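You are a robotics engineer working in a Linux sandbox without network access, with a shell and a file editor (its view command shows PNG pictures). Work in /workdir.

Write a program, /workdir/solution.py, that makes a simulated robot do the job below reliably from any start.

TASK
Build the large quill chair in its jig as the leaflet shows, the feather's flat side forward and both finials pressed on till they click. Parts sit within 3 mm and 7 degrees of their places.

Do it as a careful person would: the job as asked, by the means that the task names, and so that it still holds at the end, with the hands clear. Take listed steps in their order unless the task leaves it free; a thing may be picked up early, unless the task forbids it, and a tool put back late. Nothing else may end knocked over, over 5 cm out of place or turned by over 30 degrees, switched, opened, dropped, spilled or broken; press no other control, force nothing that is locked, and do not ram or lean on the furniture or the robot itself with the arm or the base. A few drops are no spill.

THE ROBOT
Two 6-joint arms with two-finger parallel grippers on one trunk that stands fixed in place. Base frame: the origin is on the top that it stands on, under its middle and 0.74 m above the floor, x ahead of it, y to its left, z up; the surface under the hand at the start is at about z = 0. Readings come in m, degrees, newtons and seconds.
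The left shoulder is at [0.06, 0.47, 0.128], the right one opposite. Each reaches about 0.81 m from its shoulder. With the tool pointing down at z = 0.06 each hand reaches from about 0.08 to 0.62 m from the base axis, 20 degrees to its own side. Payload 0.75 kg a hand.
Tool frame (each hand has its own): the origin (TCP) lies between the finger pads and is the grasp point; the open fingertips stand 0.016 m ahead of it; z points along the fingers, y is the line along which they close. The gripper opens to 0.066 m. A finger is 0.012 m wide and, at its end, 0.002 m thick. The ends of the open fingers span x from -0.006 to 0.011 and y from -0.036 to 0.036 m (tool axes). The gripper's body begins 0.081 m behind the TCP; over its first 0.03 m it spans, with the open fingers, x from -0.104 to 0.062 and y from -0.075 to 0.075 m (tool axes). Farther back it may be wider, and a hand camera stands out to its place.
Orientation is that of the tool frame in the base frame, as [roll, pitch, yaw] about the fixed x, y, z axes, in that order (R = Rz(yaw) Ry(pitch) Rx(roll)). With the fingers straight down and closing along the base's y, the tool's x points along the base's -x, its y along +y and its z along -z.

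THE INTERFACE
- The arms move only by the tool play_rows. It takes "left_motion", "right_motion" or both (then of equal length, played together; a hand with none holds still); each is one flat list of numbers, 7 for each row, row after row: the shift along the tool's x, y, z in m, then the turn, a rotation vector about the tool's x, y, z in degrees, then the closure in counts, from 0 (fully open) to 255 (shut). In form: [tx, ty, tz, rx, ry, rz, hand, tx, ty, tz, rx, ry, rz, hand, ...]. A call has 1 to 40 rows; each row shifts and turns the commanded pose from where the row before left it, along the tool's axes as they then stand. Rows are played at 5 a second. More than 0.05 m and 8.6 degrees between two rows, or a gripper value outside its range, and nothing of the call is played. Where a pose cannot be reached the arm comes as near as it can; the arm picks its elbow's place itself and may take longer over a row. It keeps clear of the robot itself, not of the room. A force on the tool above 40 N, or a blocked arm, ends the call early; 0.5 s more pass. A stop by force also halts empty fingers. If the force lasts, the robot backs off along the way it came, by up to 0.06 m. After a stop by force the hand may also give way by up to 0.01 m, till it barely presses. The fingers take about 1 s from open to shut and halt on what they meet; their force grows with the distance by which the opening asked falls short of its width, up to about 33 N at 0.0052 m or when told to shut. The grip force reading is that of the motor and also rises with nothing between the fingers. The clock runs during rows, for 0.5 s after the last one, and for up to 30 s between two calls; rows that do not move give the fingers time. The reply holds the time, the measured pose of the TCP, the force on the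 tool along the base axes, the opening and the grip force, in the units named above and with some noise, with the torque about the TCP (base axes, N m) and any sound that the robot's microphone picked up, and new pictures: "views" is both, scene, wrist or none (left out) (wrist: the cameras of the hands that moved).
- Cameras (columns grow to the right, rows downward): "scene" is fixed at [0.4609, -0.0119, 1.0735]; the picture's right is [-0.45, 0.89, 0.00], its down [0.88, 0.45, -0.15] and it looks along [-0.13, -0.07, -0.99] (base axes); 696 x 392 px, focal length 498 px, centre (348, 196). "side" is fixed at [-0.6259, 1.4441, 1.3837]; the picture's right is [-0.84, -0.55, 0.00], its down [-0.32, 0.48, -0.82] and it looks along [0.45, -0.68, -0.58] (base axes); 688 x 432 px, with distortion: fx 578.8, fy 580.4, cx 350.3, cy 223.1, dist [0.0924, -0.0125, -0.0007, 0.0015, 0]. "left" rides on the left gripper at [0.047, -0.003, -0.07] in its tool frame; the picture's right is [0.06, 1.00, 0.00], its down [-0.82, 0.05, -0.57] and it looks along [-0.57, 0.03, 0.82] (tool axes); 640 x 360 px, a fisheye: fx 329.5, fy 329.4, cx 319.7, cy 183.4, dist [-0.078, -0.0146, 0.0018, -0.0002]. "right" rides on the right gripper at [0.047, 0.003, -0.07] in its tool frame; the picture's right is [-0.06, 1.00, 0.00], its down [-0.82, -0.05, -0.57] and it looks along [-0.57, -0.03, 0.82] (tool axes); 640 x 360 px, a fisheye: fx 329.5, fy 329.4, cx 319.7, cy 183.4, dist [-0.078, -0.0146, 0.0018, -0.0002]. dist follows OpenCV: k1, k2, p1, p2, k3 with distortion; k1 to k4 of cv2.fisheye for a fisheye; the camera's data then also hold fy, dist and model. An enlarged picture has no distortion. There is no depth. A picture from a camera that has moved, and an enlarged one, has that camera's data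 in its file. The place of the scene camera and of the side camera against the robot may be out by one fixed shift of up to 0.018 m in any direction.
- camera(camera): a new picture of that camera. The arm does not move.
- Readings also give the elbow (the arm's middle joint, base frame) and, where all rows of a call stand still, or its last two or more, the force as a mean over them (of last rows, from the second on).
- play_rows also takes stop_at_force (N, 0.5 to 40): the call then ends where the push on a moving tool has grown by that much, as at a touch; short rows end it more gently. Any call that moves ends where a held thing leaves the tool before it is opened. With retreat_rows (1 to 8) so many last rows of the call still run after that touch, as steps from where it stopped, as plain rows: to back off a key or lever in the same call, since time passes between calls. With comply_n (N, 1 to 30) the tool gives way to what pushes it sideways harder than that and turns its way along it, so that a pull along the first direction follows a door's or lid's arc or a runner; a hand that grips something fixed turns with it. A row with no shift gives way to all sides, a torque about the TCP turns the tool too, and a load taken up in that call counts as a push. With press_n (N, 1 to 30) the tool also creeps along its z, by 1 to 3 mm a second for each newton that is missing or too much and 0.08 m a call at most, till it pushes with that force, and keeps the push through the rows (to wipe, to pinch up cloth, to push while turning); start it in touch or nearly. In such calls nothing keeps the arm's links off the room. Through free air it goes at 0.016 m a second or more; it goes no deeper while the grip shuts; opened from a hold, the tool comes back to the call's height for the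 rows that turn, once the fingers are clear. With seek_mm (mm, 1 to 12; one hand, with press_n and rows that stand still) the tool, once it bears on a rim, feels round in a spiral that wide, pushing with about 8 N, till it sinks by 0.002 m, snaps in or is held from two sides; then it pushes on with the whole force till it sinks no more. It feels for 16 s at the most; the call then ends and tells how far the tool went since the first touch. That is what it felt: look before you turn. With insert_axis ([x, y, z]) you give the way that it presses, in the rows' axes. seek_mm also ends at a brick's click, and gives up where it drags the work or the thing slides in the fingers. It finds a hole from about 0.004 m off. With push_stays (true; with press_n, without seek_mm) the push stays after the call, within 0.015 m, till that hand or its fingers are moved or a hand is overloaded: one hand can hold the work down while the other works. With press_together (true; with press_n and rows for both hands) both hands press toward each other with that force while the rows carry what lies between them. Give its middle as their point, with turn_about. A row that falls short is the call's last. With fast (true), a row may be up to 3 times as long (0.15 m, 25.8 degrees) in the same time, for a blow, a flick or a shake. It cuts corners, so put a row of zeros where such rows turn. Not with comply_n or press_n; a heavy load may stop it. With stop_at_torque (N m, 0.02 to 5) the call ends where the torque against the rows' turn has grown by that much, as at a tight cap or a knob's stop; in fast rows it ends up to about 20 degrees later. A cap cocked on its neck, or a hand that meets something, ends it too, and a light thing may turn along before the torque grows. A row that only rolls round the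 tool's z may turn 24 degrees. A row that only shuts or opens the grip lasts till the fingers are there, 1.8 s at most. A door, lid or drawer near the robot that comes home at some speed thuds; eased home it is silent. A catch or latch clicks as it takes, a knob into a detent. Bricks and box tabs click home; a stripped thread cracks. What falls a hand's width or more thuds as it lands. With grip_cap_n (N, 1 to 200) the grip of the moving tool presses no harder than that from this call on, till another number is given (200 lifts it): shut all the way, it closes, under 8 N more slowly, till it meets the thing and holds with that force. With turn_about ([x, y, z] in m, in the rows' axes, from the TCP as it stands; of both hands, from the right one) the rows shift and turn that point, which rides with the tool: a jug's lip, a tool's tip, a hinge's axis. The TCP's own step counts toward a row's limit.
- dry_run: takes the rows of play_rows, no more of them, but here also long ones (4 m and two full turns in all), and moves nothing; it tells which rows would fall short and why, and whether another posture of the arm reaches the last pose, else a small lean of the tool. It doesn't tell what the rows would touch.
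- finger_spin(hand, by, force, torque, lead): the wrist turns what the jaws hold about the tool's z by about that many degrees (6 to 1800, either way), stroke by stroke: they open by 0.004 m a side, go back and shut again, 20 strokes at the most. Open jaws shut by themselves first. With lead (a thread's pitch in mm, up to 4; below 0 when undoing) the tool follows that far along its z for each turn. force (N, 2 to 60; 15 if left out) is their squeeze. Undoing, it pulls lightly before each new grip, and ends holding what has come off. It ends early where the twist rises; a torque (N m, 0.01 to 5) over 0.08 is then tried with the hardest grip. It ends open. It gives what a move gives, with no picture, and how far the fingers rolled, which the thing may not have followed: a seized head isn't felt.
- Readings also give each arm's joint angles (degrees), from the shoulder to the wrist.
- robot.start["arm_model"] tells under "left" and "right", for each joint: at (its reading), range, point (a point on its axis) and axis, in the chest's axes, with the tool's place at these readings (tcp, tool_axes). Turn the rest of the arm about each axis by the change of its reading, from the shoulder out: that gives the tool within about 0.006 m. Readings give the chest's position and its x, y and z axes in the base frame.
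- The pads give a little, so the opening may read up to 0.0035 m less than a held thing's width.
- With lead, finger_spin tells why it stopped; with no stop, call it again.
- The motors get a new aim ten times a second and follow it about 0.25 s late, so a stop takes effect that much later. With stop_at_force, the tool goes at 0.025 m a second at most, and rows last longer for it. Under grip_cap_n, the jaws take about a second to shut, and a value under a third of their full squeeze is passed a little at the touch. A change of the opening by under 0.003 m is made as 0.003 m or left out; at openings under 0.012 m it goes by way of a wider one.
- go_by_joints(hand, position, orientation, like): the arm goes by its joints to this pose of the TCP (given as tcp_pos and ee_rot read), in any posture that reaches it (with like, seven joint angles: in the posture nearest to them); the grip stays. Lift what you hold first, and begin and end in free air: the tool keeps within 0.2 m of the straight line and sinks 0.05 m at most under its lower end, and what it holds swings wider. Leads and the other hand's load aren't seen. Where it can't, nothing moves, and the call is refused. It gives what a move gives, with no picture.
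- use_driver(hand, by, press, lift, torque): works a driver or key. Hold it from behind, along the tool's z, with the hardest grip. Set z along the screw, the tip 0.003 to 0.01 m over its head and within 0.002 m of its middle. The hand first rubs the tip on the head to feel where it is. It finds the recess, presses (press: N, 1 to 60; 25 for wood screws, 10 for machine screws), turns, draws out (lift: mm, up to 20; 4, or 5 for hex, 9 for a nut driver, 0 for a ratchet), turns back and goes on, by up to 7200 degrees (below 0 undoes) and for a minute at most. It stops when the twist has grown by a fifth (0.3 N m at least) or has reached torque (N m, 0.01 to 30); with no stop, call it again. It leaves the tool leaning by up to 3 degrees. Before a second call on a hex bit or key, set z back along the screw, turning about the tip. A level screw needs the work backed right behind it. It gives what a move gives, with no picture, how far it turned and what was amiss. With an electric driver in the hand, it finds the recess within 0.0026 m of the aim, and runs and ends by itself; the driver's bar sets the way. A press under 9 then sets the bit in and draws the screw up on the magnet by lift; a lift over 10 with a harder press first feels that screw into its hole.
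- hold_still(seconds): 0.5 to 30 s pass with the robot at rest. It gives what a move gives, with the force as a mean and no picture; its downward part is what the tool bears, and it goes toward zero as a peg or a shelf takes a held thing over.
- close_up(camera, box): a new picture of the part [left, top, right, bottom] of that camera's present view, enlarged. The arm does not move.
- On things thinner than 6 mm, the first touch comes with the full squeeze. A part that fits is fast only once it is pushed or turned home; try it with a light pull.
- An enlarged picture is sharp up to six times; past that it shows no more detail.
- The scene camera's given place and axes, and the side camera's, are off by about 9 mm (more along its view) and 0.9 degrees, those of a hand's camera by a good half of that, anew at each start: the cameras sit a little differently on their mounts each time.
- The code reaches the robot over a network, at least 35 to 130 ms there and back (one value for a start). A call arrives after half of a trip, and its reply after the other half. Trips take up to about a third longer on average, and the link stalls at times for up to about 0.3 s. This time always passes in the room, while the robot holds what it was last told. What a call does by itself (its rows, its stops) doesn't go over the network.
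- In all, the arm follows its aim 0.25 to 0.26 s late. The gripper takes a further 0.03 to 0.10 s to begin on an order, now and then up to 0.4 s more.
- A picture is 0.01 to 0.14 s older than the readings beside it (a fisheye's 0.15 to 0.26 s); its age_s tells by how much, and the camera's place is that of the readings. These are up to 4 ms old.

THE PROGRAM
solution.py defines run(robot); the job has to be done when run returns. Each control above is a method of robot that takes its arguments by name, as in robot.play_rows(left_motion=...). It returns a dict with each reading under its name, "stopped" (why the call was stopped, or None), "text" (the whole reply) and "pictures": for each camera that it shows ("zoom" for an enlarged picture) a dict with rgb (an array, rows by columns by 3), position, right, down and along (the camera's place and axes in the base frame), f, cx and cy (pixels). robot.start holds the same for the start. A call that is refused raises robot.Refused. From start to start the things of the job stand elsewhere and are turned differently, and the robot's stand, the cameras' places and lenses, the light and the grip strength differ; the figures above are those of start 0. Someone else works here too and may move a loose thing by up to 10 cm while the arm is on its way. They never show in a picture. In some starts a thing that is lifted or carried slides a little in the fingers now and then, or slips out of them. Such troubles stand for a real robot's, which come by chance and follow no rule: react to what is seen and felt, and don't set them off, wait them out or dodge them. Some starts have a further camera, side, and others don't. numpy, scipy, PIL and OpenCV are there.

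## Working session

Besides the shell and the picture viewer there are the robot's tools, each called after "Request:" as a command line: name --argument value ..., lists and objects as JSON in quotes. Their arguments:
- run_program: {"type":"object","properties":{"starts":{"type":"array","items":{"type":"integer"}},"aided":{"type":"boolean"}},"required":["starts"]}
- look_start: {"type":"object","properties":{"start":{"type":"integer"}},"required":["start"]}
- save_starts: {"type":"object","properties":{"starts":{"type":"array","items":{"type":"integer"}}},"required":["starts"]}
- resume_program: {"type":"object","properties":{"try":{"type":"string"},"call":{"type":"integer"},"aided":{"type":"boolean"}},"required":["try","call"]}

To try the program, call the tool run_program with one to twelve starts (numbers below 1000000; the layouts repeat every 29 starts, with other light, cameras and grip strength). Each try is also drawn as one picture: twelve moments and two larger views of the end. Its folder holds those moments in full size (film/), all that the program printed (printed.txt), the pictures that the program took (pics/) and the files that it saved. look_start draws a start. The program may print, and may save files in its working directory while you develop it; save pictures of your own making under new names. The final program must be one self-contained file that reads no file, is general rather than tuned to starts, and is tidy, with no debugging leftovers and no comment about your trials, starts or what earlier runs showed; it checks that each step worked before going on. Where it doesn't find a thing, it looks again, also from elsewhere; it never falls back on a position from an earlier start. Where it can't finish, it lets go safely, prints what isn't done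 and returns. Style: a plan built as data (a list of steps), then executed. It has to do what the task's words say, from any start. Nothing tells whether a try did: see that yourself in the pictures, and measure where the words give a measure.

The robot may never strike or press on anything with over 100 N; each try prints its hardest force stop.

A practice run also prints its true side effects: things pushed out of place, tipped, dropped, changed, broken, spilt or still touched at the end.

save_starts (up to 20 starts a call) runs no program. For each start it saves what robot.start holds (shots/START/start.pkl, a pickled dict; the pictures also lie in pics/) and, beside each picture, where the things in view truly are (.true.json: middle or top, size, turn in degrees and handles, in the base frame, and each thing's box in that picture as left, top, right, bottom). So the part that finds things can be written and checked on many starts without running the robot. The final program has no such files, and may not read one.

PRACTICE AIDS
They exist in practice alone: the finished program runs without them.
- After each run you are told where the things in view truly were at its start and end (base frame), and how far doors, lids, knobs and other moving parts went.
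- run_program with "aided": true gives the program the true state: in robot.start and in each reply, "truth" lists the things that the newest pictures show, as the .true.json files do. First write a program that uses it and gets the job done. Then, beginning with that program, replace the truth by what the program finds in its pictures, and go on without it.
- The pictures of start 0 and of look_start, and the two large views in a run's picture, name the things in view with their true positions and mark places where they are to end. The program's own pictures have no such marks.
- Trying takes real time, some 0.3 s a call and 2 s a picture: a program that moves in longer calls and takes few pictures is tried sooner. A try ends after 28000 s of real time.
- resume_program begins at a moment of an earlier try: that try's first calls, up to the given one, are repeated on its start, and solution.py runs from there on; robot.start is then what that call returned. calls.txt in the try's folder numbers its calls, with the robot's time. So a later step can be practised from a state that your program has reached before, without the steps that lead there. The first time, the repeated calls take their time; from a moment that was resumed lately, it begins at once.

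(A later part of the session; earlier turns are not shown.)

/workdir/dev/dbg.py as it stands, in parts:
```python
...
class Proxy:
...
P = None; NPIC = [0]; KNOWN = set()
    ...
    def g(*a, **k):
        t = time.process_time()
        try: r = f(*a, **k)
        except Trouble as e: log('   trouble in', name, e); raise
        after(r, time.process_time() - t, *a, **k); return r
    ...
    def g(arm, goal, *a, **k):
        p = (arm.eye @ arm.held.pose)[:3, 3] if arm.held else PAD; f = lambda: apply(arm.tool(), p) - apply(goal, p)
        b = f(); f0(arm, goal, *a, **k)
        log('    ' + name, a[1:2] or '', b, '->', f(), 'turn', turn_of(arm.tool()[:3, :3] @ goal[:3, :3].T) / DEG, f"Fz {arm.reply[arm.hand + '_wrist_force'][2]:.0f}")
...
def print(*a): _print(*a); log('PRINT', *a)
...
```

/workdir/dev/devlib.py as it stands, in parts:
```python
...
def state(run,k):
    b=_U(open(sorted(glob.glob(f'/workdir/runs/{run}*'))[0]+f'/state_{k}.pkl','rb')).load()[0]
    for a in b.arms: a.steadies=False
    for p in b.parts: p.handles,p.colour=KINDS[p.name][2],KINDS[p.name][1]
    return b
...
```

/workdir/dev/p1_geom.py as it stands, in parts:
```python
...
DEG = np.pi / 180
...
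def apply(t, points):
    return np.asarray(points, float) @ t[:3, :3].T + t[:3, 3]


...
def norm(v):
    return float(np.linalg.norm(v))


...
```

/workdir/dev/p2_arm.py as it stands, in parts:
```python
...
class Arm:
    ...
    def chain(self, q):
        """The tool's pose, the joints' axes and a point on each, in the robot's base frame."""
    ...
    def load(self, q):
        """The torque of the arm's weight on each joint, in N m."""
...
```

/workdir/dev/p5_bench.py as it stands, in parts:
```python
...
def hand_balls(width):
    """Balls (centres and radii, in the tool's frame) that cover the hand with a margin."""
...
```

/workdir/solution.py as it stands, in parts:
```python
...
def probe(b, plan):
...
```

Request:
resume_program --try "050_start406307" --call 428

```text
start 406307: the program ran to its end; ended at 857 s after 261 calls; force stops 0; side effects: none; picture: runs/053_start406307/film.png
truly, at the start (base frame, m): swan quill leg middle [0.455, 0.32, 0.054], turned -90.0 degrees; swan quill leg middle [0.455, 0.272, 0.054], turned -90.0 degrees; swan quill leg middle [0.455, 0.224, 0.054], turned -90.0 degrees; swan quill leg middle [0.455, 0.176, 0.054], turned -90.0 degrees; quill stretcher frame middle [0.35, 0.185, 0.023], turned -90.0 degrees; maple seat frame middle [0.357, 0.369, 0.021], turned 126.0 degrees; long quill post middle [0.465, -0.136, 0.08], turned -90.0 degrees; long quill post middle [0.465, -0.248, 0.08], turned -90.0 degrees; maple back rail middle [0.38, -0.15, 0.023], turned -90.0 degrees; feather splat middle [0.465, -0.189, 0.055], turned -90.0 degrees; arched crest rail middle [0.33, -0.15, 0.028], turned -90.0 degrees; drop-in seat pad middle [0.275, -0.259, 0.019], turned -46.0 degrees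; brass finial middle [0.304, -0.376, 0.017], turned -66.0 degrees; brass finial middle [0.387, -0.391, 0.007], turned -152.0 degrees; weighted chair jig middle [0.325, 0.02, 0.023], turned -90.0 degrees; chair job board middle [0.36, 0.02, 0.014], turned -90.0 degrees
truly, at the end (base frame, m): swan quill leg middle [0.352, -0.012, 0.061], turned -134.0 degrees; swan quill leg middle [0.298, -0.012, 0.061], turned -118.0 degrees; swan quill leg middle [0.352, 0.052, 0.061], turned -118.0 degrees; swan quill leg middle [0.298, 0.052, 0.061], turned -118.0 degrees; quill stretcher frame middle [0.325, 0.02, 0.057], turned -90.0 degrees; maple seat frame middle [0.33, 0.02, 0.101], turned -90.0 degrees; long quill post middle [0.367, 0.056, 0.163], turned -45.0 degrees; long quill post middle [0.367, -0.016, 0.163], turned -102.0 degrees; maple back rail middle [0.367, 0.02, 0.129], turned -90.0 degrees; feather splat middle [0.367, 0.023, 0.166], turned -93.0 degrees; arched crest rail middle [0.367, 0.02, 0.22], turned -90.0 degrees; drop-in seat pad middle [0.325, 0.02, 0.109], turned 0.0 degrees; brass finial middle [0.304, -0.376, 0.017], turned -66.0 degrees; brass finial middle [0.387, -0.391, 0.007], turned -152.0 degrees; teal t-shirt middle [0.304, 0.545, 0.034], its own corners (two of the hem, then the upper outer ends) [[0.373, 0.545, 0.002], [0.316, 0.545, 0.001], [0.275, 0.639, 0.001], [0.363, 0.463, 0.005]], the middle of its top edge [0.213, 0.55, 0.002], 21% lying open; yellow duster middle [0.384, -0.495, 0.016], its own corners [[0.398, -0.523, 0.001], [0.309, -0.489, 0.001], [0.391, -0.546, 0.021], [0.52, -0.53, 0.001]], 28% lying open
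```

```bash
cd /workdir/dev; cut -c1-700 ../runs/053_start406307/log.txt | head; python - <<'E'
import pickle,collections,re
O=pickle.load(open('/workdir/runs/053_start406307/probe.pkl','rb'))
c=collections.Counter(re.sub(r'[\d.]+','N',o[2])[:170] for o in O)
for k,v in c.most_common(14): print(v,k)
E
```

```text
{'stopped': None, 'text': 'every row is in reach', 'every row is in reach': '', 'pictures': {}}
{'stopped': None, 'text': 'every row is in reach', 'every row is in reach': '', 'pictures': {}}
{'stopped': None, 'text': 'every row is in reach', 'every row is in reach': '', 'pictures': {}}
end call 689 t 846.70 cpu 1.86
195 every row is in reach
6 right hand would fall short: row N, N, N, N, N, N, N, N, N, N, N, N (row N: the arm would meet the robot's body; short by N m and N degrees; no clear posture reaches the 
4 right hand would fall short: row N, N, N, N, N, N, N, N (row N: the arm would meet the robot's body; short by N m and N degrees; no clear posture reaches the last pose fr
4 left hand would fall short: row N (row N: the arm would meet the robot's body; short by N m and N degrees; no clear posture reaches the last pose from here; it does with 
3 left hand would fall short: row N, N, N, N, N, N, N, N, N (row N: the arm would meet the robot's body; short by N m and N degrees; no clear posture reaches the last pose 
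3 left hand would fall short: row N, N, N, N, N (row N: the arm would meet the robot's body; short by N m and N degrees; no clear posture reaches the last pose from here; i
3 left hand would fall short: row N, N, N (row N: the arm would meet the robot's body; short by N m and N degrees; no clear posture reaches the last pose from here; it does
2 left hand would fall short: row N, N, N, N, N, N, N, N, N, N, N (row N: the arm would meet the robot's body; short by N m and N degrees; no clear posture reaches the last
2 right hand would fall short: row N, N, N, N, N, N (row N: the arm would meet the robot's body; short by N m and N degrees; no clear posture reaches the last pose from her
2 right hand would fall short: row N, N, N, N (row N: the arm would meet the robot's body; short by N m and N degrees; no clear posture reaches the last pose from here; it 
2 right hand would fall short: row N, N, N (row N: the arm would meet the robot's body; short by N m and N degrees; no clear posture reaches the last pose from here)
2 left hand would fall short: row N, N, N, N, N, N, N, N, N, N (row N: the arm would meet the robot's body; short by N m and N degrees; no clear posture reaches the last po
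2 left hand would fall short: row N, N, N, N, N, N, N, N, N, N, N, N, N, N (row N: the arm would meet the robot's body; short by N m and N degrees; no clear posture reaches
2 left hand would fall short: row N, N, N, N, N, N, N (row N: the arm would meet the robot's body; short by N m and N degrees; no clear posture reaches the last pose from h
```

```bash
cd /workdir/dev; cat > t17.py <<'E'
from devlib import *
import re
O=pickle.load(open('/workdir/runs/053_start406307/probe.pkl','rb'))
b=state('050_start406307',12); A={a.hand:a for a in b.arms}
B=hand_balls(66)
def feat(arm,q):
    T,ax,p=arm.chain(q); P=apply(T,B[:,:3]); r=B[:,3]; sh=arm.shoulder
    rad=np.hypot(*(P-sh)[:,:2].T)
    d=np.hypot(rad,np.maximum(P[:,2]-sh[2],0))-r
    k=d.argmin()
    u=p[2]-sh; s=np.clip((P-sh)@u/(u@u),0,1); du=np.linalg.norm(P-sh-s[:,None]*u,axis=1)-r
    w=p[3]-sh
    return d[k],B[k],P[k,2],du.min(),np.hypot(*w[:2]),w[2]+sh[2]
if __name__=='__main__':
  why=set(); F=[]; G=[]
  for hand,qs,text in O:
    m=re.search(r'\(row (\d+): ([^;]*)',text)
    if m:
        k=int(m[1]); why.add(m[2]); F.append((feat(A[hand],qs[k]),qs[k]/DEG,hand))
        G+=[(feat(A[hand],q),q/DEG) for q in qs[max(0,k-3):k]]
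    else: G+=[(feat(A[hand],q),q/DEG) for q in qs[-1:]]
  print(why,len(F))
  np.set_printoptions(precision=0)
  for f,q,h in sorted(F,key=lambda f:-f[0][0])[:40]: print(h[0],f'{f[0]:.0f}',f[1],f'z {f[2]:.0f} up {f[3]:.0f} wrist {f[4]:.0f} {f[5]:.0f}',q)
  print(np.percentile([g[0][0] for g in G],[0,5,25,50]))
  print(feat(A['right'],np.array([41.3,-27.1,159.4,-53.,30.6,-92.5])*DEG))
E
python t17.py
```

```text
{"the arm would meet the robot's body"} 65
r 110 [ 15.  48. -14.   3.] z 114 up 107 wrist 252 231 [ 31.  -6. 138.  13.  84. -75.]
r 108 [  9. -33.  16.   1.] z 124 up 99 wrist 231 255 [ -0. -13. 140. -17.  95.  46.]
l 104 [   0.  -68. -104.   13.] z 92 up 109 wrist 151 196 [-32. -18. 159.  55.  35.  33.]
r 102 [ 48.   8. -72.  19.] z 183 up 97 wrist 199 279 [-40. -23. 143. -14.  84.  -0.]
l 97 [ -85.    0. -125.   30.] z 107 up 99 wrist 150 183 [-21. -14. 161.  88.  88.  65.]
l 96 [13. 45. -8.  2.] z 110 up 96 wrist 207 275 [-24. -21. 142.  -9.  83. -26.]
r 96 [-97.  21. -88.  13.] z 94 up 97 wrist 230 163 [ 40.   4. 146. -55.  97. -71.]
l 96 [ 17. -54. -27.   3.] z 132 up 96 wrist 215 272 [-48. -19. 141.  11.  83.  38.]
l 94 [-97. -21. -88.  13.] z 97 up 98 wrist 234 156 [ 43.   6. 146.  55.  90.  84.]
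r 93 [ 17. -54. -27.   3.] z 132 up 92 wrist 226 249 [-30. -13. 141. -12.  83.  75.]
r 92 [ 9. 34. 16.  1.] z 128 up 92 wrist 242 248 [-22. -10. 138.  14.  97. -60.]
r 90 [ -1. -34.  16.   1.] z 93 up 87 wrist 293 165 [  22.   12.  133.  -12.  113. -126.]
l 87 [   0.    0. -200.   45.] z 188 up 82 wrist 118 188 [ -1. -23. 166.  86.  49. 161.]
l 87 [ 20. -61. -55.  11.] z 141 up 86 wrist 209 252 [-44. -17. 144. -15.  77.  99.]
l 84 [-97.  21. -88.  13.] z 100 up 81 wrist 215 183 [ 45.  -3. 148. -51.  98. -68.]
r 82 [ 28.  68. -88.  13.] z 107 up 84 wrist 187 167 [-48.  -3. 154. -56.  92.  26.]
l 81 [ 20. -61. -55.  11.] z 150 up 81 wrist 184 277 [  5. -26. 145. -14.  78. 108.]
l 80 [ 20.  61. -55.  11.] z 143 up 80 wrist 194 250 [ 22. -20. 147. -28.  81. -31.]
l 78 [   0.    0. -200.   45.] z 194 up 74 wrist 104 193 [  26.  -29.  168. -108.   22.  -35.]
l 78 [   0.    0. -170.   45.] z 124 up 74 wrist 128 124 [ 54.   5. 167.  74.  93. -98.]
r 74 [ 48.  -8. -72.  19.] z 176 up 74 wrist 141 296 [ 21. -39. 149.  18.  79. -20.]
l 74 [ 48.  -8. -72.  19.] z 149 up 74 wrist 144 272 [-46. -35. 152.   6.  66.  13.]
l 72 [-28.  68. -88.  13.] z 152 up 68 wrist 192 199 [ 42. -10. 152. -36.  79. -78.]
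r 71 [ 15. -48. -14.   3.] z 103 up 66 wrist 224 187 [ 44.  -2. 146.  28. 106. -42.]
l 71 [ 19.  57. -34.   4.] z 123 up 67 wrist 234 153 [  12.    7.  146.   27.   92. -114.]
l 71 [  28.   68. -104.   13.] z 123 up 71 wrist 160 208 [  44.  -19.  157.   43.   61. -122.]
r 67 [ -6. -41.   2.   2.] z 180 up 55 wrist 137 345 [-21. -43. 141.  25. 114.  23.]
l 66 [ 28.  68. -88.  13.] z 196 up 39 wrist 125 243 [ -52.  -36.  159.   53.  106. -120.]
r 65 [ 48.   8. -72.  19.] z 180 up 61 wrist 144 274 [ 34. -35. 152. -29.  90.  24.]
l 64 [  9. -34.  16.   1.] z 98 up 67 wrist 217 255 [-13. -16. 142.  -4.  89.  83.]
r 64 [ 9. 34. 16.  1.] z 103 up 69 wrist 236 238 [ 31. -10. 140.  -3.  94. -38.]
r 63 [ -1. -34.  16.   1.] z 92 up 68 wrist 226 237 [  8. -11. 142.   8.  89.  67.]
r 63 [ 20.  61. -55.  11.] z 149 up 63 wrist 125 297 [  3. -43. 151.  12.  70. -90.]
r 61 [-1. 34. 16.  1.] z 98 up 64 wrist 217 249 [ 27. -15. 143.  -8.  90. -70.]
r 61 [ 28. -68. -88.  13.] z 146 up 61 wrist 141 246 [ -2. -32. 156. -31.  64.  95.]
r 61 [ -85.    0. -125.   30.] z 117 up 62 wrist 90 229 [ 40. -44. 165.  47.  27. 104.]
l 61 [ 28.  68. -88.  13.] z 171 up 61 wrist 114 293 [ 19. -46. 153.  -8.  65. -52.]
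r 59 [ 28.  68. -88.  13.] z 187 up 36 wrist 146 222 [ -14.  -25.  158.   53.  110. -132.]
l 58 [   0.    0. -170.   45.] z 191 up 58 wrist 66 215 [ 32. -50. 170.  35.  33. -52.]
l 57 [-1. 33. 16.  1.] z 157 up 49 wrist 232 244 [  49.  -11.  141.   -6.  109. -118.]
[29. 49. 68. 92.]
(np.float64(93.40888632156305), array([ -85.,    0., -125.,   30.]), np.float64(109.67724393440568), np.float64(94.74703227634166), np.float64(138.23802883812078), np.float64(220.18778655616177))
```

```bash
cd /workdir/dev; sed -n '372,585p' ../runs/050_start374377/log.txt | grep -v "^    [a-z ]* \[.*\(False\|True\)$" | grep -v "^  look#[0-9]* . ok" | cut -c1-175
```

```text
   meas grab finial 0.86/292 d [ 0.1 -0.  -0.1  0.  -0.1  0. ] at [ 188.8 -294.8    6.5] ax [-10.4  56.2] yaw 106.6 v85 
    creep  [ 0.4 -0.4 17.1] -> [0.1 0.9 1. ] turn [-0.1 -0.2 -0. ] Fz -1
    creep  [ 0.1  0.9 16.5] -> [-0.3 -0.2  0.4] turn [-0.  0. -0.] Fz -1
    grip 0 width 13.30
   meas grab finial 0.79/261 d [-0.3 -0.1  0.3 -0.7 -0.2  0. ] at [ 188.6 -294.6    6.8] ax [-11.2  56. ] yaw 106.1 v86 
   meas check_hold finial 0.79/64 d [ 0.2  0.   0.1  0.  -0.7 -0. ] at [-113.4 -180.4   35.2] ax [57. -0.] yaw -0.1 v87 
    creep  [-1.1 -0.3  9.8] -> [-0.6  0.8  1.5] turn [0.2 0.  0. ] Fz -0
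    creep  [-0.6  0.8 10.5] -> [-0.4  1.3  0.1] turn [ 0.1 -0.1  0.1] Fz -0
    grip 35.30 width 35.20
    creep  [  2.6   0.1 -34.9] -> [ 0.2  0.3 -1.5] turn [-0.2  0.   0.1] Fz -2
    grip 66 width 65.90
   meas inspect finial 0.88/250 d [-0.1  1.  -0.4  0.5  1.  -0. ] at [-113.  -179.    16.6] ax [57.2 -0.5] yaw 0.1 v88 
   meas inspect finial 0.87/251 d [-0.1 -0.  -0.   0.   0.   0. ] at [-113.  -179.    16.7] ax [57.2 -0.5] yaw 0.1 v89 
 choose right [-3.4  0.  15.5] head -1 lean -36 q [45. 29. 96. 26. 82. 37.] -> head 75 lean 50 q [ 56.  19.  75.  22.  40. -29.] short 0.00 cost 4.28 opening 28 1s
    grip 28 width 28.10
   meas grab finial 0.88/213 d [ 0.2  0.   0.1 -0.2  0.1 -0. ] at [-112.9 -179.    16.5] ax [57.2 -0.3] yaw 0.1 v90 
    creep  [19.8 -0.2 11.9] -> [ 1.2 -0.7 -2.5] turn [-0.3  0.1  0.2] Fz -4
    creep  [ 1.2 -0.7 13. ] -> [-0.   0.7  3. ] turn [ 0.3 -0.3  0.1] Fz -0
    creep  [-0.   0.7  3. ] -> [-0.6  0.4  1.1] turn [ 0.1 -0.  -0. ] Fz -0
    grip 0 width 13.30
   meas grab finial 0.84/144 d [-0.3 -0.1  0.2 -0.3 -0.5 -0. ] at [-112.7 -178.7   16.8] ax [57.1 -0.1] yaw 2.1 v91 
    grip 6 width 5.60
    creep  [-1.7 -0.1  3.8] -> [-0.6 -0.3 -0.7] turn [-0.   0.6 -0. ] Fz 3
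    press (8,) [-0.6 -0.3  8.3] -> [-1.6  1.6  0.9] turn [0.7 0.8 0.5] Fz 14
 steady left head -8 lean 73 apart 46 2s
    creep  [ 0.9  0.4 11.9] -> [-0.6 -0.2  0.3] turn [-0.1  0.1 -0. ] Fz 1
   meas check_hold finial 0.89/84 d [ 0.2  0.1  0.   0.1 -0.3  0. ] at [  6.7  35.4 245.7] ax [ 0.1 -0.2] yaw 75.3 v92 
   meas look crest 0.55/251 d [-0.9  0.6 -0.1 -0.7  0.9  0.8] at [  6.7  -0.2 209.7] ax [-0.2  0.7] yaw 1.0 v93 
   meas look crest 0.84/237 d [-0.   3.4  0.  -0.3  0.1 -0.2] at [  6.6   3.2 209.7] ax [-0.1  1. ] yaw 0.9 v94 
    creep  [ 0.9 -4.  10.3] -> [-0.5  0.   0.7] turn [0.1 0.1 0.2] Fz 2
    press (5,) [-0.5  0.   7.2] -> [ 0.8 -1.  -5.2] turn [-0.9 -0.1  0.2] Fz 0
   meas check_hold finial 0.82/112 d [ 0.3  0.1  0.   0.1 -1.1  0. ] at [  6.   38.1 223.7] ax [-0.4  0.1] yaw 76.1 v95 
    press (11,) [ 0.3 -0.8  1.3] -> [ 0.5 -1.7 -1.2] turn [-0.6 -0.1 -0. ] Fz 0
   meas check_hold finial 0.71/77 d [ 1.7  0.3  3.2  0.6 -2.4  0. ] at [  6.5  38.6 224.3] ax [-0.  -0.8] yaw 75.5 v96 
    press (13,) [ 0.6 -0.2  1.4] -> [ 0.6 -1.5 -1.7] turn [-0.4  0.   0.1] Fz 2
   meas check_hold finial 0.48/58 d [ 3.8 -0.2  4.   0.  -2.  -0. ] at [  7.7  41.1 225. ] ax [-0.6 -1.5] yaw 75.3 v97 
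   meas check_hold finial 0.69/74 d [-4.2 -0.   0.8 -0.1  2.1 -0.1] at [  6.7  37.1 225.7] ax [-0.1  0.5] yaw 75.2 v98 
    press (15,) [ 0.4 -2.   1.5] -> [ 1.  -1.1  0.9] turn [ 0.  -0.3  0.1] Fz -2
   meas check_hold finial 0.72/61 d [ 0.4  0.1 -0.3  0.2  1.8  0. ] at [  7.6  39.4 224.1] ax [0.4 1.5] yaw 74.8 v99 
    press (18,) [ 0.6 -0.6  2.2] -> [ 2.  -1.5  2.2] turn [ 0.1 -0.3  0. ] Fz 2
   meas check_hold finial 0.75/61 d [ 2.2  0.1 -0.4 -0.  -1.7  0. ] at [  8.7  39.9 224.2] ax [-1.7 -3.5] yaw 74.0 v100 
    press (21,) [2.1 0.2 2.1] -> [ 0.9 -2.7  1.9] turn [-0.2 -0.3  0.1] Fz 2
   meas check_hold finial 0.74/71 d [ 1.1  0.1 -0.4 -0.2  2.6  0. ] at [  7.8  35.8 224.5] ax [0.8 4.3] yaw 73.4 v101 
    grip 33.80 width 34.00
    creep  [  7.2  23.9 -24.5] -> [ 0.3 -0.3 -3.8] turn [-0.3  0.5  0.1] Fz -2
   meas sits finial 0.89/212 d [-0.4 -0.5  2.1  1.9 -0.5 -0. ] at [  6.9  37.4 223.3] ax [-0.5 -1.9] yaw -0.9 v102 
  sits False [-0.4 -0.5  2.1  1.9 -0.5 -0. ] sd 1.5
== 12 first finial call 504 t 1002 cpu 171
    grip 66 width 65.90
   meas sits finial 0.86/198 d [-0.2  0.2  1.5  0.4  0.3  0. ] at [  7.1  36.2 223.1] ax [ 0.3 -0.4] yaw -0.9 v103 
  sits False [-0.2  0.2  1.5  0.4  0.3  0. ] sd 1.5
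    grip 28 width 28.10
   meas grab finial 0.89/243 d [-0.4  0.1  0.2 -0.8 -0.3 -0. ] at [  6.7  36.3 223.3] ax [0.  0.4] yaw -0.9 v104 
    creep  [-2.6 17.6 15. ] -> [-0.2  2.2  0.2] turn [ 0.1 -0.3  0.1] Fz 1
    creep  [-0.2  2.2 15.7] -> [ 1.  -0.3  1.8] turn [-0.3 -0.1  0.2] Fz 0
    creep  [ 1.  -0.3  1.8] -> [ 0.3  0.3 -0.2] turn [ 0.   0.  -0.2] Fz -2
    grip 0 width 13.30
   meas grab finial 0.86/158 d [ 0.   0.3  0.4 -0.4 -0.2 -0. ] at [  6.3  36.5 223.6] ax [-0.2  0.7] yaw -1.0 v105 
  did regrip
    grip 6 width 5.90
    creep  [-0.7 -0.1  8.1] -> [-0.3 -0.5  2.8] turn [ 0.5 -0.  -0.1] Fz 1
    press (8,) [-0.3 -0.5 11.8] -> [-0.7 -2.1  0. ] turn [-0.3  0.9 -0.4] Fz 13
 steady right head 13 lean 73 apart 66 2s
   !! None snap
    press (11,) [0.5 0.9 1.8] -> [ 2.1 -0.1  0. ] turn [-0.1 -0.4  0.2] Fz 4
    grip 35.30 width 35.20
    creep  [  4.6 -17.1 -30.2] -> [ 0.6 -1.1 -7. ] turn [0.6 0.6 0.1] Fz -4
   meas sits finial 0.91/244 d [-0.4  0.3  1.1 -0.9 -0.3  0. ] at [  6.3  36.  222.6] ax [-0.3  0.9] yaw -0.3 v106 
  sits True [-0.4  0.3  1.1 -0.9 -0.3  0. ] sd 1.5
== 13 second finial call 533 t 1073 cpu 178
    grip 66 width 65.90
   meas inspect finial 0.94/190 d [-0.   2.2  1.7 -2.1  0.2 -0. ] at [ -24.  -440.     6.5] ax [-48.7 -30. ] yaw -148.1 v107 
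   meas inspect finial 0.93/190 d [-0. -0.  0. -0.  0. -0.] at [ -24.  -440.     6.5] ax [-48.7 -30. ] yaw -148.2 v108 
 choose right [-4.2  0.  14.1] head -148 lean -16 q [  5. -12. 150.  15.  28. 142.] -> head -240 lean 70 q [ 36.  27.  74.  72.  79. -98.] short 0.00 cost 8.79 opening 28 1s
    grip 28 width 28.10
   meas grab finial 0.91/211 d [ 0.1  0.  -0.2 -0.1 -0.5 -0. ] at [ -23.8 -439.9    6.5] ax [-48.6 -30. ] yaw -148.2 v109 
    creep  [-8.3 -6.5 19.5] -> [ 0.6 -1.1  0.2] turn [-0.1 -0.   0.2] Fz -2
    creep  [ 0.6 -1.1 15.7] -> [1.6 0.2 1.2] turn [ 0.2  0.1 -0.1] Fz -0
    creep  [1.6 0.2 1.2] -> [-0.1  0.2 -0.1] turn [ 0.1 -0.1  0.1] Fz -4
    grip 0 width 13.30
   meas grab finial 0.86/241 d [-0.2  0.1  0.1  0.5 -0.1 -0. ] at [ -24.  -439.8    6.7] ax [-48.8 -29.7] yaw -146.8 v110 
    grip 6 width 6.70
    creep  [-0.1  1.6  4.2] -> [-0.6  0.  -1.9] turn [0.2 0.4 0.3] Fz 0
    press (8,) [-0.6  0.   7.1] -> [-1.6  0.5  1.5] turn [0.6 0.6 0.3] Fz 13
 steady left head -8 lean 73 apart 72 2s
    creep  [0.4 0.3 2.9] -> [ 0.7 -0.4 -1.6] turn [-0.4 -0.3  0. ] Fz -4
   meas check_hold finial 0.91/203 d [-0.7 -0.1 -0.4 -0.3  0.3  0. ] at [  6.7 -37.4 242.9] ax [-0.7  0.5] yaw 119.7 v111 
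   meas look crest 0.89/303 d [-0.   0.1 -0.   0.   0.  -0. ] at [  5.6   1.4 209.7] ax [-0.5 -0.1] yaw -0.7 v112 
    creep  [ 2.4 -3.   7.6] -> [-0.3 -0.6  2. ] turn [ 0.1 -0.1  0.2] Fz -2
    press (5,) [-0.3 -0.6  8.5] -> [ 0.6 -2.3 -7.9] turn [-1.6 -1.   0.2] Fz 6
   meas check_hold finial 0.42/114 d [ 0.  -0.4  0.3 -0.5 -0.2 -0. ] at [  0.6 -27.1 221.2] ax [-1.6  1.5] yaw 119.1 v113 
   meas check_hold finial 0.53/124 d [-2.9  0.   0.2 -0.2  3.2  0.2] at [  2.  -29.6 221.4] ax [-3.3  4.2] yaw 119.3 v114 
    press (11,) [ 1.9 -3.9 -0.7] -> [-0.2 -0.  -0.5] turn [-0.4 -0.5 -0. ] Fz 0
   meas check_hold finial 0.70/74 d [-7.5 -0.6 -6.7  0.1  6.9 -0.2] at [  3.7 -32.1 213.6] ax [-1.8  3.9] yaw 117.7 v115 
    creep  [  1.8  -3.6 -24.9] -> [ 0.   1.  -1.3] turn [-0.1 -0.  -0.1] Fz -2
   meas check_hold finial 0.33/181 d [10.6  0.5 10.1  0.2 -8.2  0.1] at [ -1.1 -24.3 248. ] ax [ 4.2 -7. ] yaw 119.7 v116 
   meas check_hold finial 0.33/179 d [-0.1  0.1 -0.   0.2 -0.1 -0.1] at [ -1.1 -24.5 248. ] ax [ 4.3 -7. ] yaw 119.5 v117 
   meas check_hold finial 0.49/126 d [ 0.5  0.2 -0.4  0.2 -2.4 -0. ] at [ -6.8 -14.1 255.7] ax [ 28.8 -49. ] yaw 123.5 v118 
   meas look crest 0.87/247 d [ 0.  -0.1 -0.  -0.1 -0.   0.1] at [  5.8   1.1 209.8] ax [-0.3 -0.2] yaw -0.2 v119 
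PRINT second finial: the finial has turned in the fingers
   trouble in put_back there is no place to lay the finial
PRINT second finial: there is no place to lay the finial
   trouble in set_down there is no place to set the finial down
PRINT second finial: there is no place to set the finial down
   !! None thud
    grip 35.30 width 35.20
    creep  [-16.8  29.6  -8.1] -> [ 0.   1.8 -2.9] turn [-0.2  0.4  0. ] Fz -1
  did release
  did open_up
    grip 66 width 65.50
    grip 66 width 65.90
   meas sits feather 0.73/171 d [ 0.1  0.1  0.1 -0.6 -0.3 -0.5] at [  7.1  -0.  124.9] ax [-0.3  0.6] yaw -0.6 v120 
  sits True [ 0.1  0.1  0.1 -0.6 -0.3 -0.5] sd 0.4
== 99 review [] call 593 t 1215 cpu 193
== 13 second finial call 593 t 1215 cpu 193
   meas sits finial 0.21/199 d [-0.2  0.1 -0.1 -0.9 -1.1 -0. ] at [  6.9 -35.3 221.9] ax [-1.1  0.9] yaw 0.4 v121 
   meas sits finial 0.33/130 d [ 0.   0.1 -6.4 -0.5  0.3  0. ] at [  7.4 -35.4 215.5] ax [0.3 0.5] yaw 0.6 v122 
   meas sits finial 0.42/150 d [-0.2 -0.  -6.3  0.3 -0.4 -0. ] at [  6.9 -35.5 215.7] ax [-0.4 -0.3] yaw 0.4 v123 
  sits False UNSEEN sd 1.5
   meas inspect finial 0.03/183 d [ 0.   1.3 -0.7  0.3 -0.   0. ] at [ 187.6 -295.7    6.3] ax [-9.7 56.3] yaw 106.1 v124 
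   meas inspect finial 0.89/182 d [-0.2  0.2  0.2  0.7  0.5  0. ] at [  16.2 -129.2   16.6] ax [-48.6  29.9] yaw 148.2 v125 
   meas inspect finial 0.89/182 d [-0.1  0.1  0.   0.1  0.2  0. ] at [  16.1 -129.3   16.8] ax [-48.6  30.1] yaw 148.2 v126 
 RELAY
 choose right [-4.5  0.  10.1] head 58 lean 0 q [50. 31. 83.  5. 66. -9.] -> head -90 lean 0 q [ 62.  11. 116.  -6.  51. 157.] short 0.00 cost 12.56 opening 33.20 4s
    grip 33.20 width 32.90
   meas grab finial 0.77/209 d [ 0.1  0.1 -0.5 -0.4 -0.9 -0. ] at [  16.5 -129.6   16.7] ax [-48.7  29.7] yaw 148.2 v127 
    creep  [ 2.8 -2.1 20.4] -> [-0.6 -0.8 -0.5] turn [-0.2  0.   0.1] Fz -1
    creep  [-0.6 -0.8 15. ] -> [-0.6  1.3  1.4] turn [ 0.2 -0.4  0.1] Fz -2
    creep  [-0.6  1.3  1.4] -> [0.1 0.1 0.8] turn [-0. -0.  0.] Fz -0
    grip 0 width 19.60
   meas grab finial 0.82/150 d [-0.3 -0.2  0.3 -0.3  1.  -0. ] at [  15.9 -128.9   17.1] ax [-49.   29.4] yaw 147.7 v128 
   !! stopped in row 9 (right hand): the held thing left the tool; the commanded pose is now the measured one None
PRINT second finial: the right arm stopped: stopped in row 9 (right hand): the held thing left the tool; the commanded pose is now the measured one
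  did open_up
    grip 22.00 width 21.80
    creep  [ -2.6   1.5 -34.9] -> [-0.5 -1.1 -5.6] turn [-0.7  0.7  0.1] Fz -2
  did release
  did open_up
    grip 66 width 65.90
   meas sits feather 0.71/166 d [ 0.1  0.1  0.  -0.5 -0.2 -0.7] at [  7.    0.  124.9] ax [-0.2  0.5] yaw -0.8 v129 
  sits True [ 0.1  0.1  0.  -0.5 -0.2 -0.7] sd 0.4
== 99 review [] call 671 t 1370 cpu 216
```

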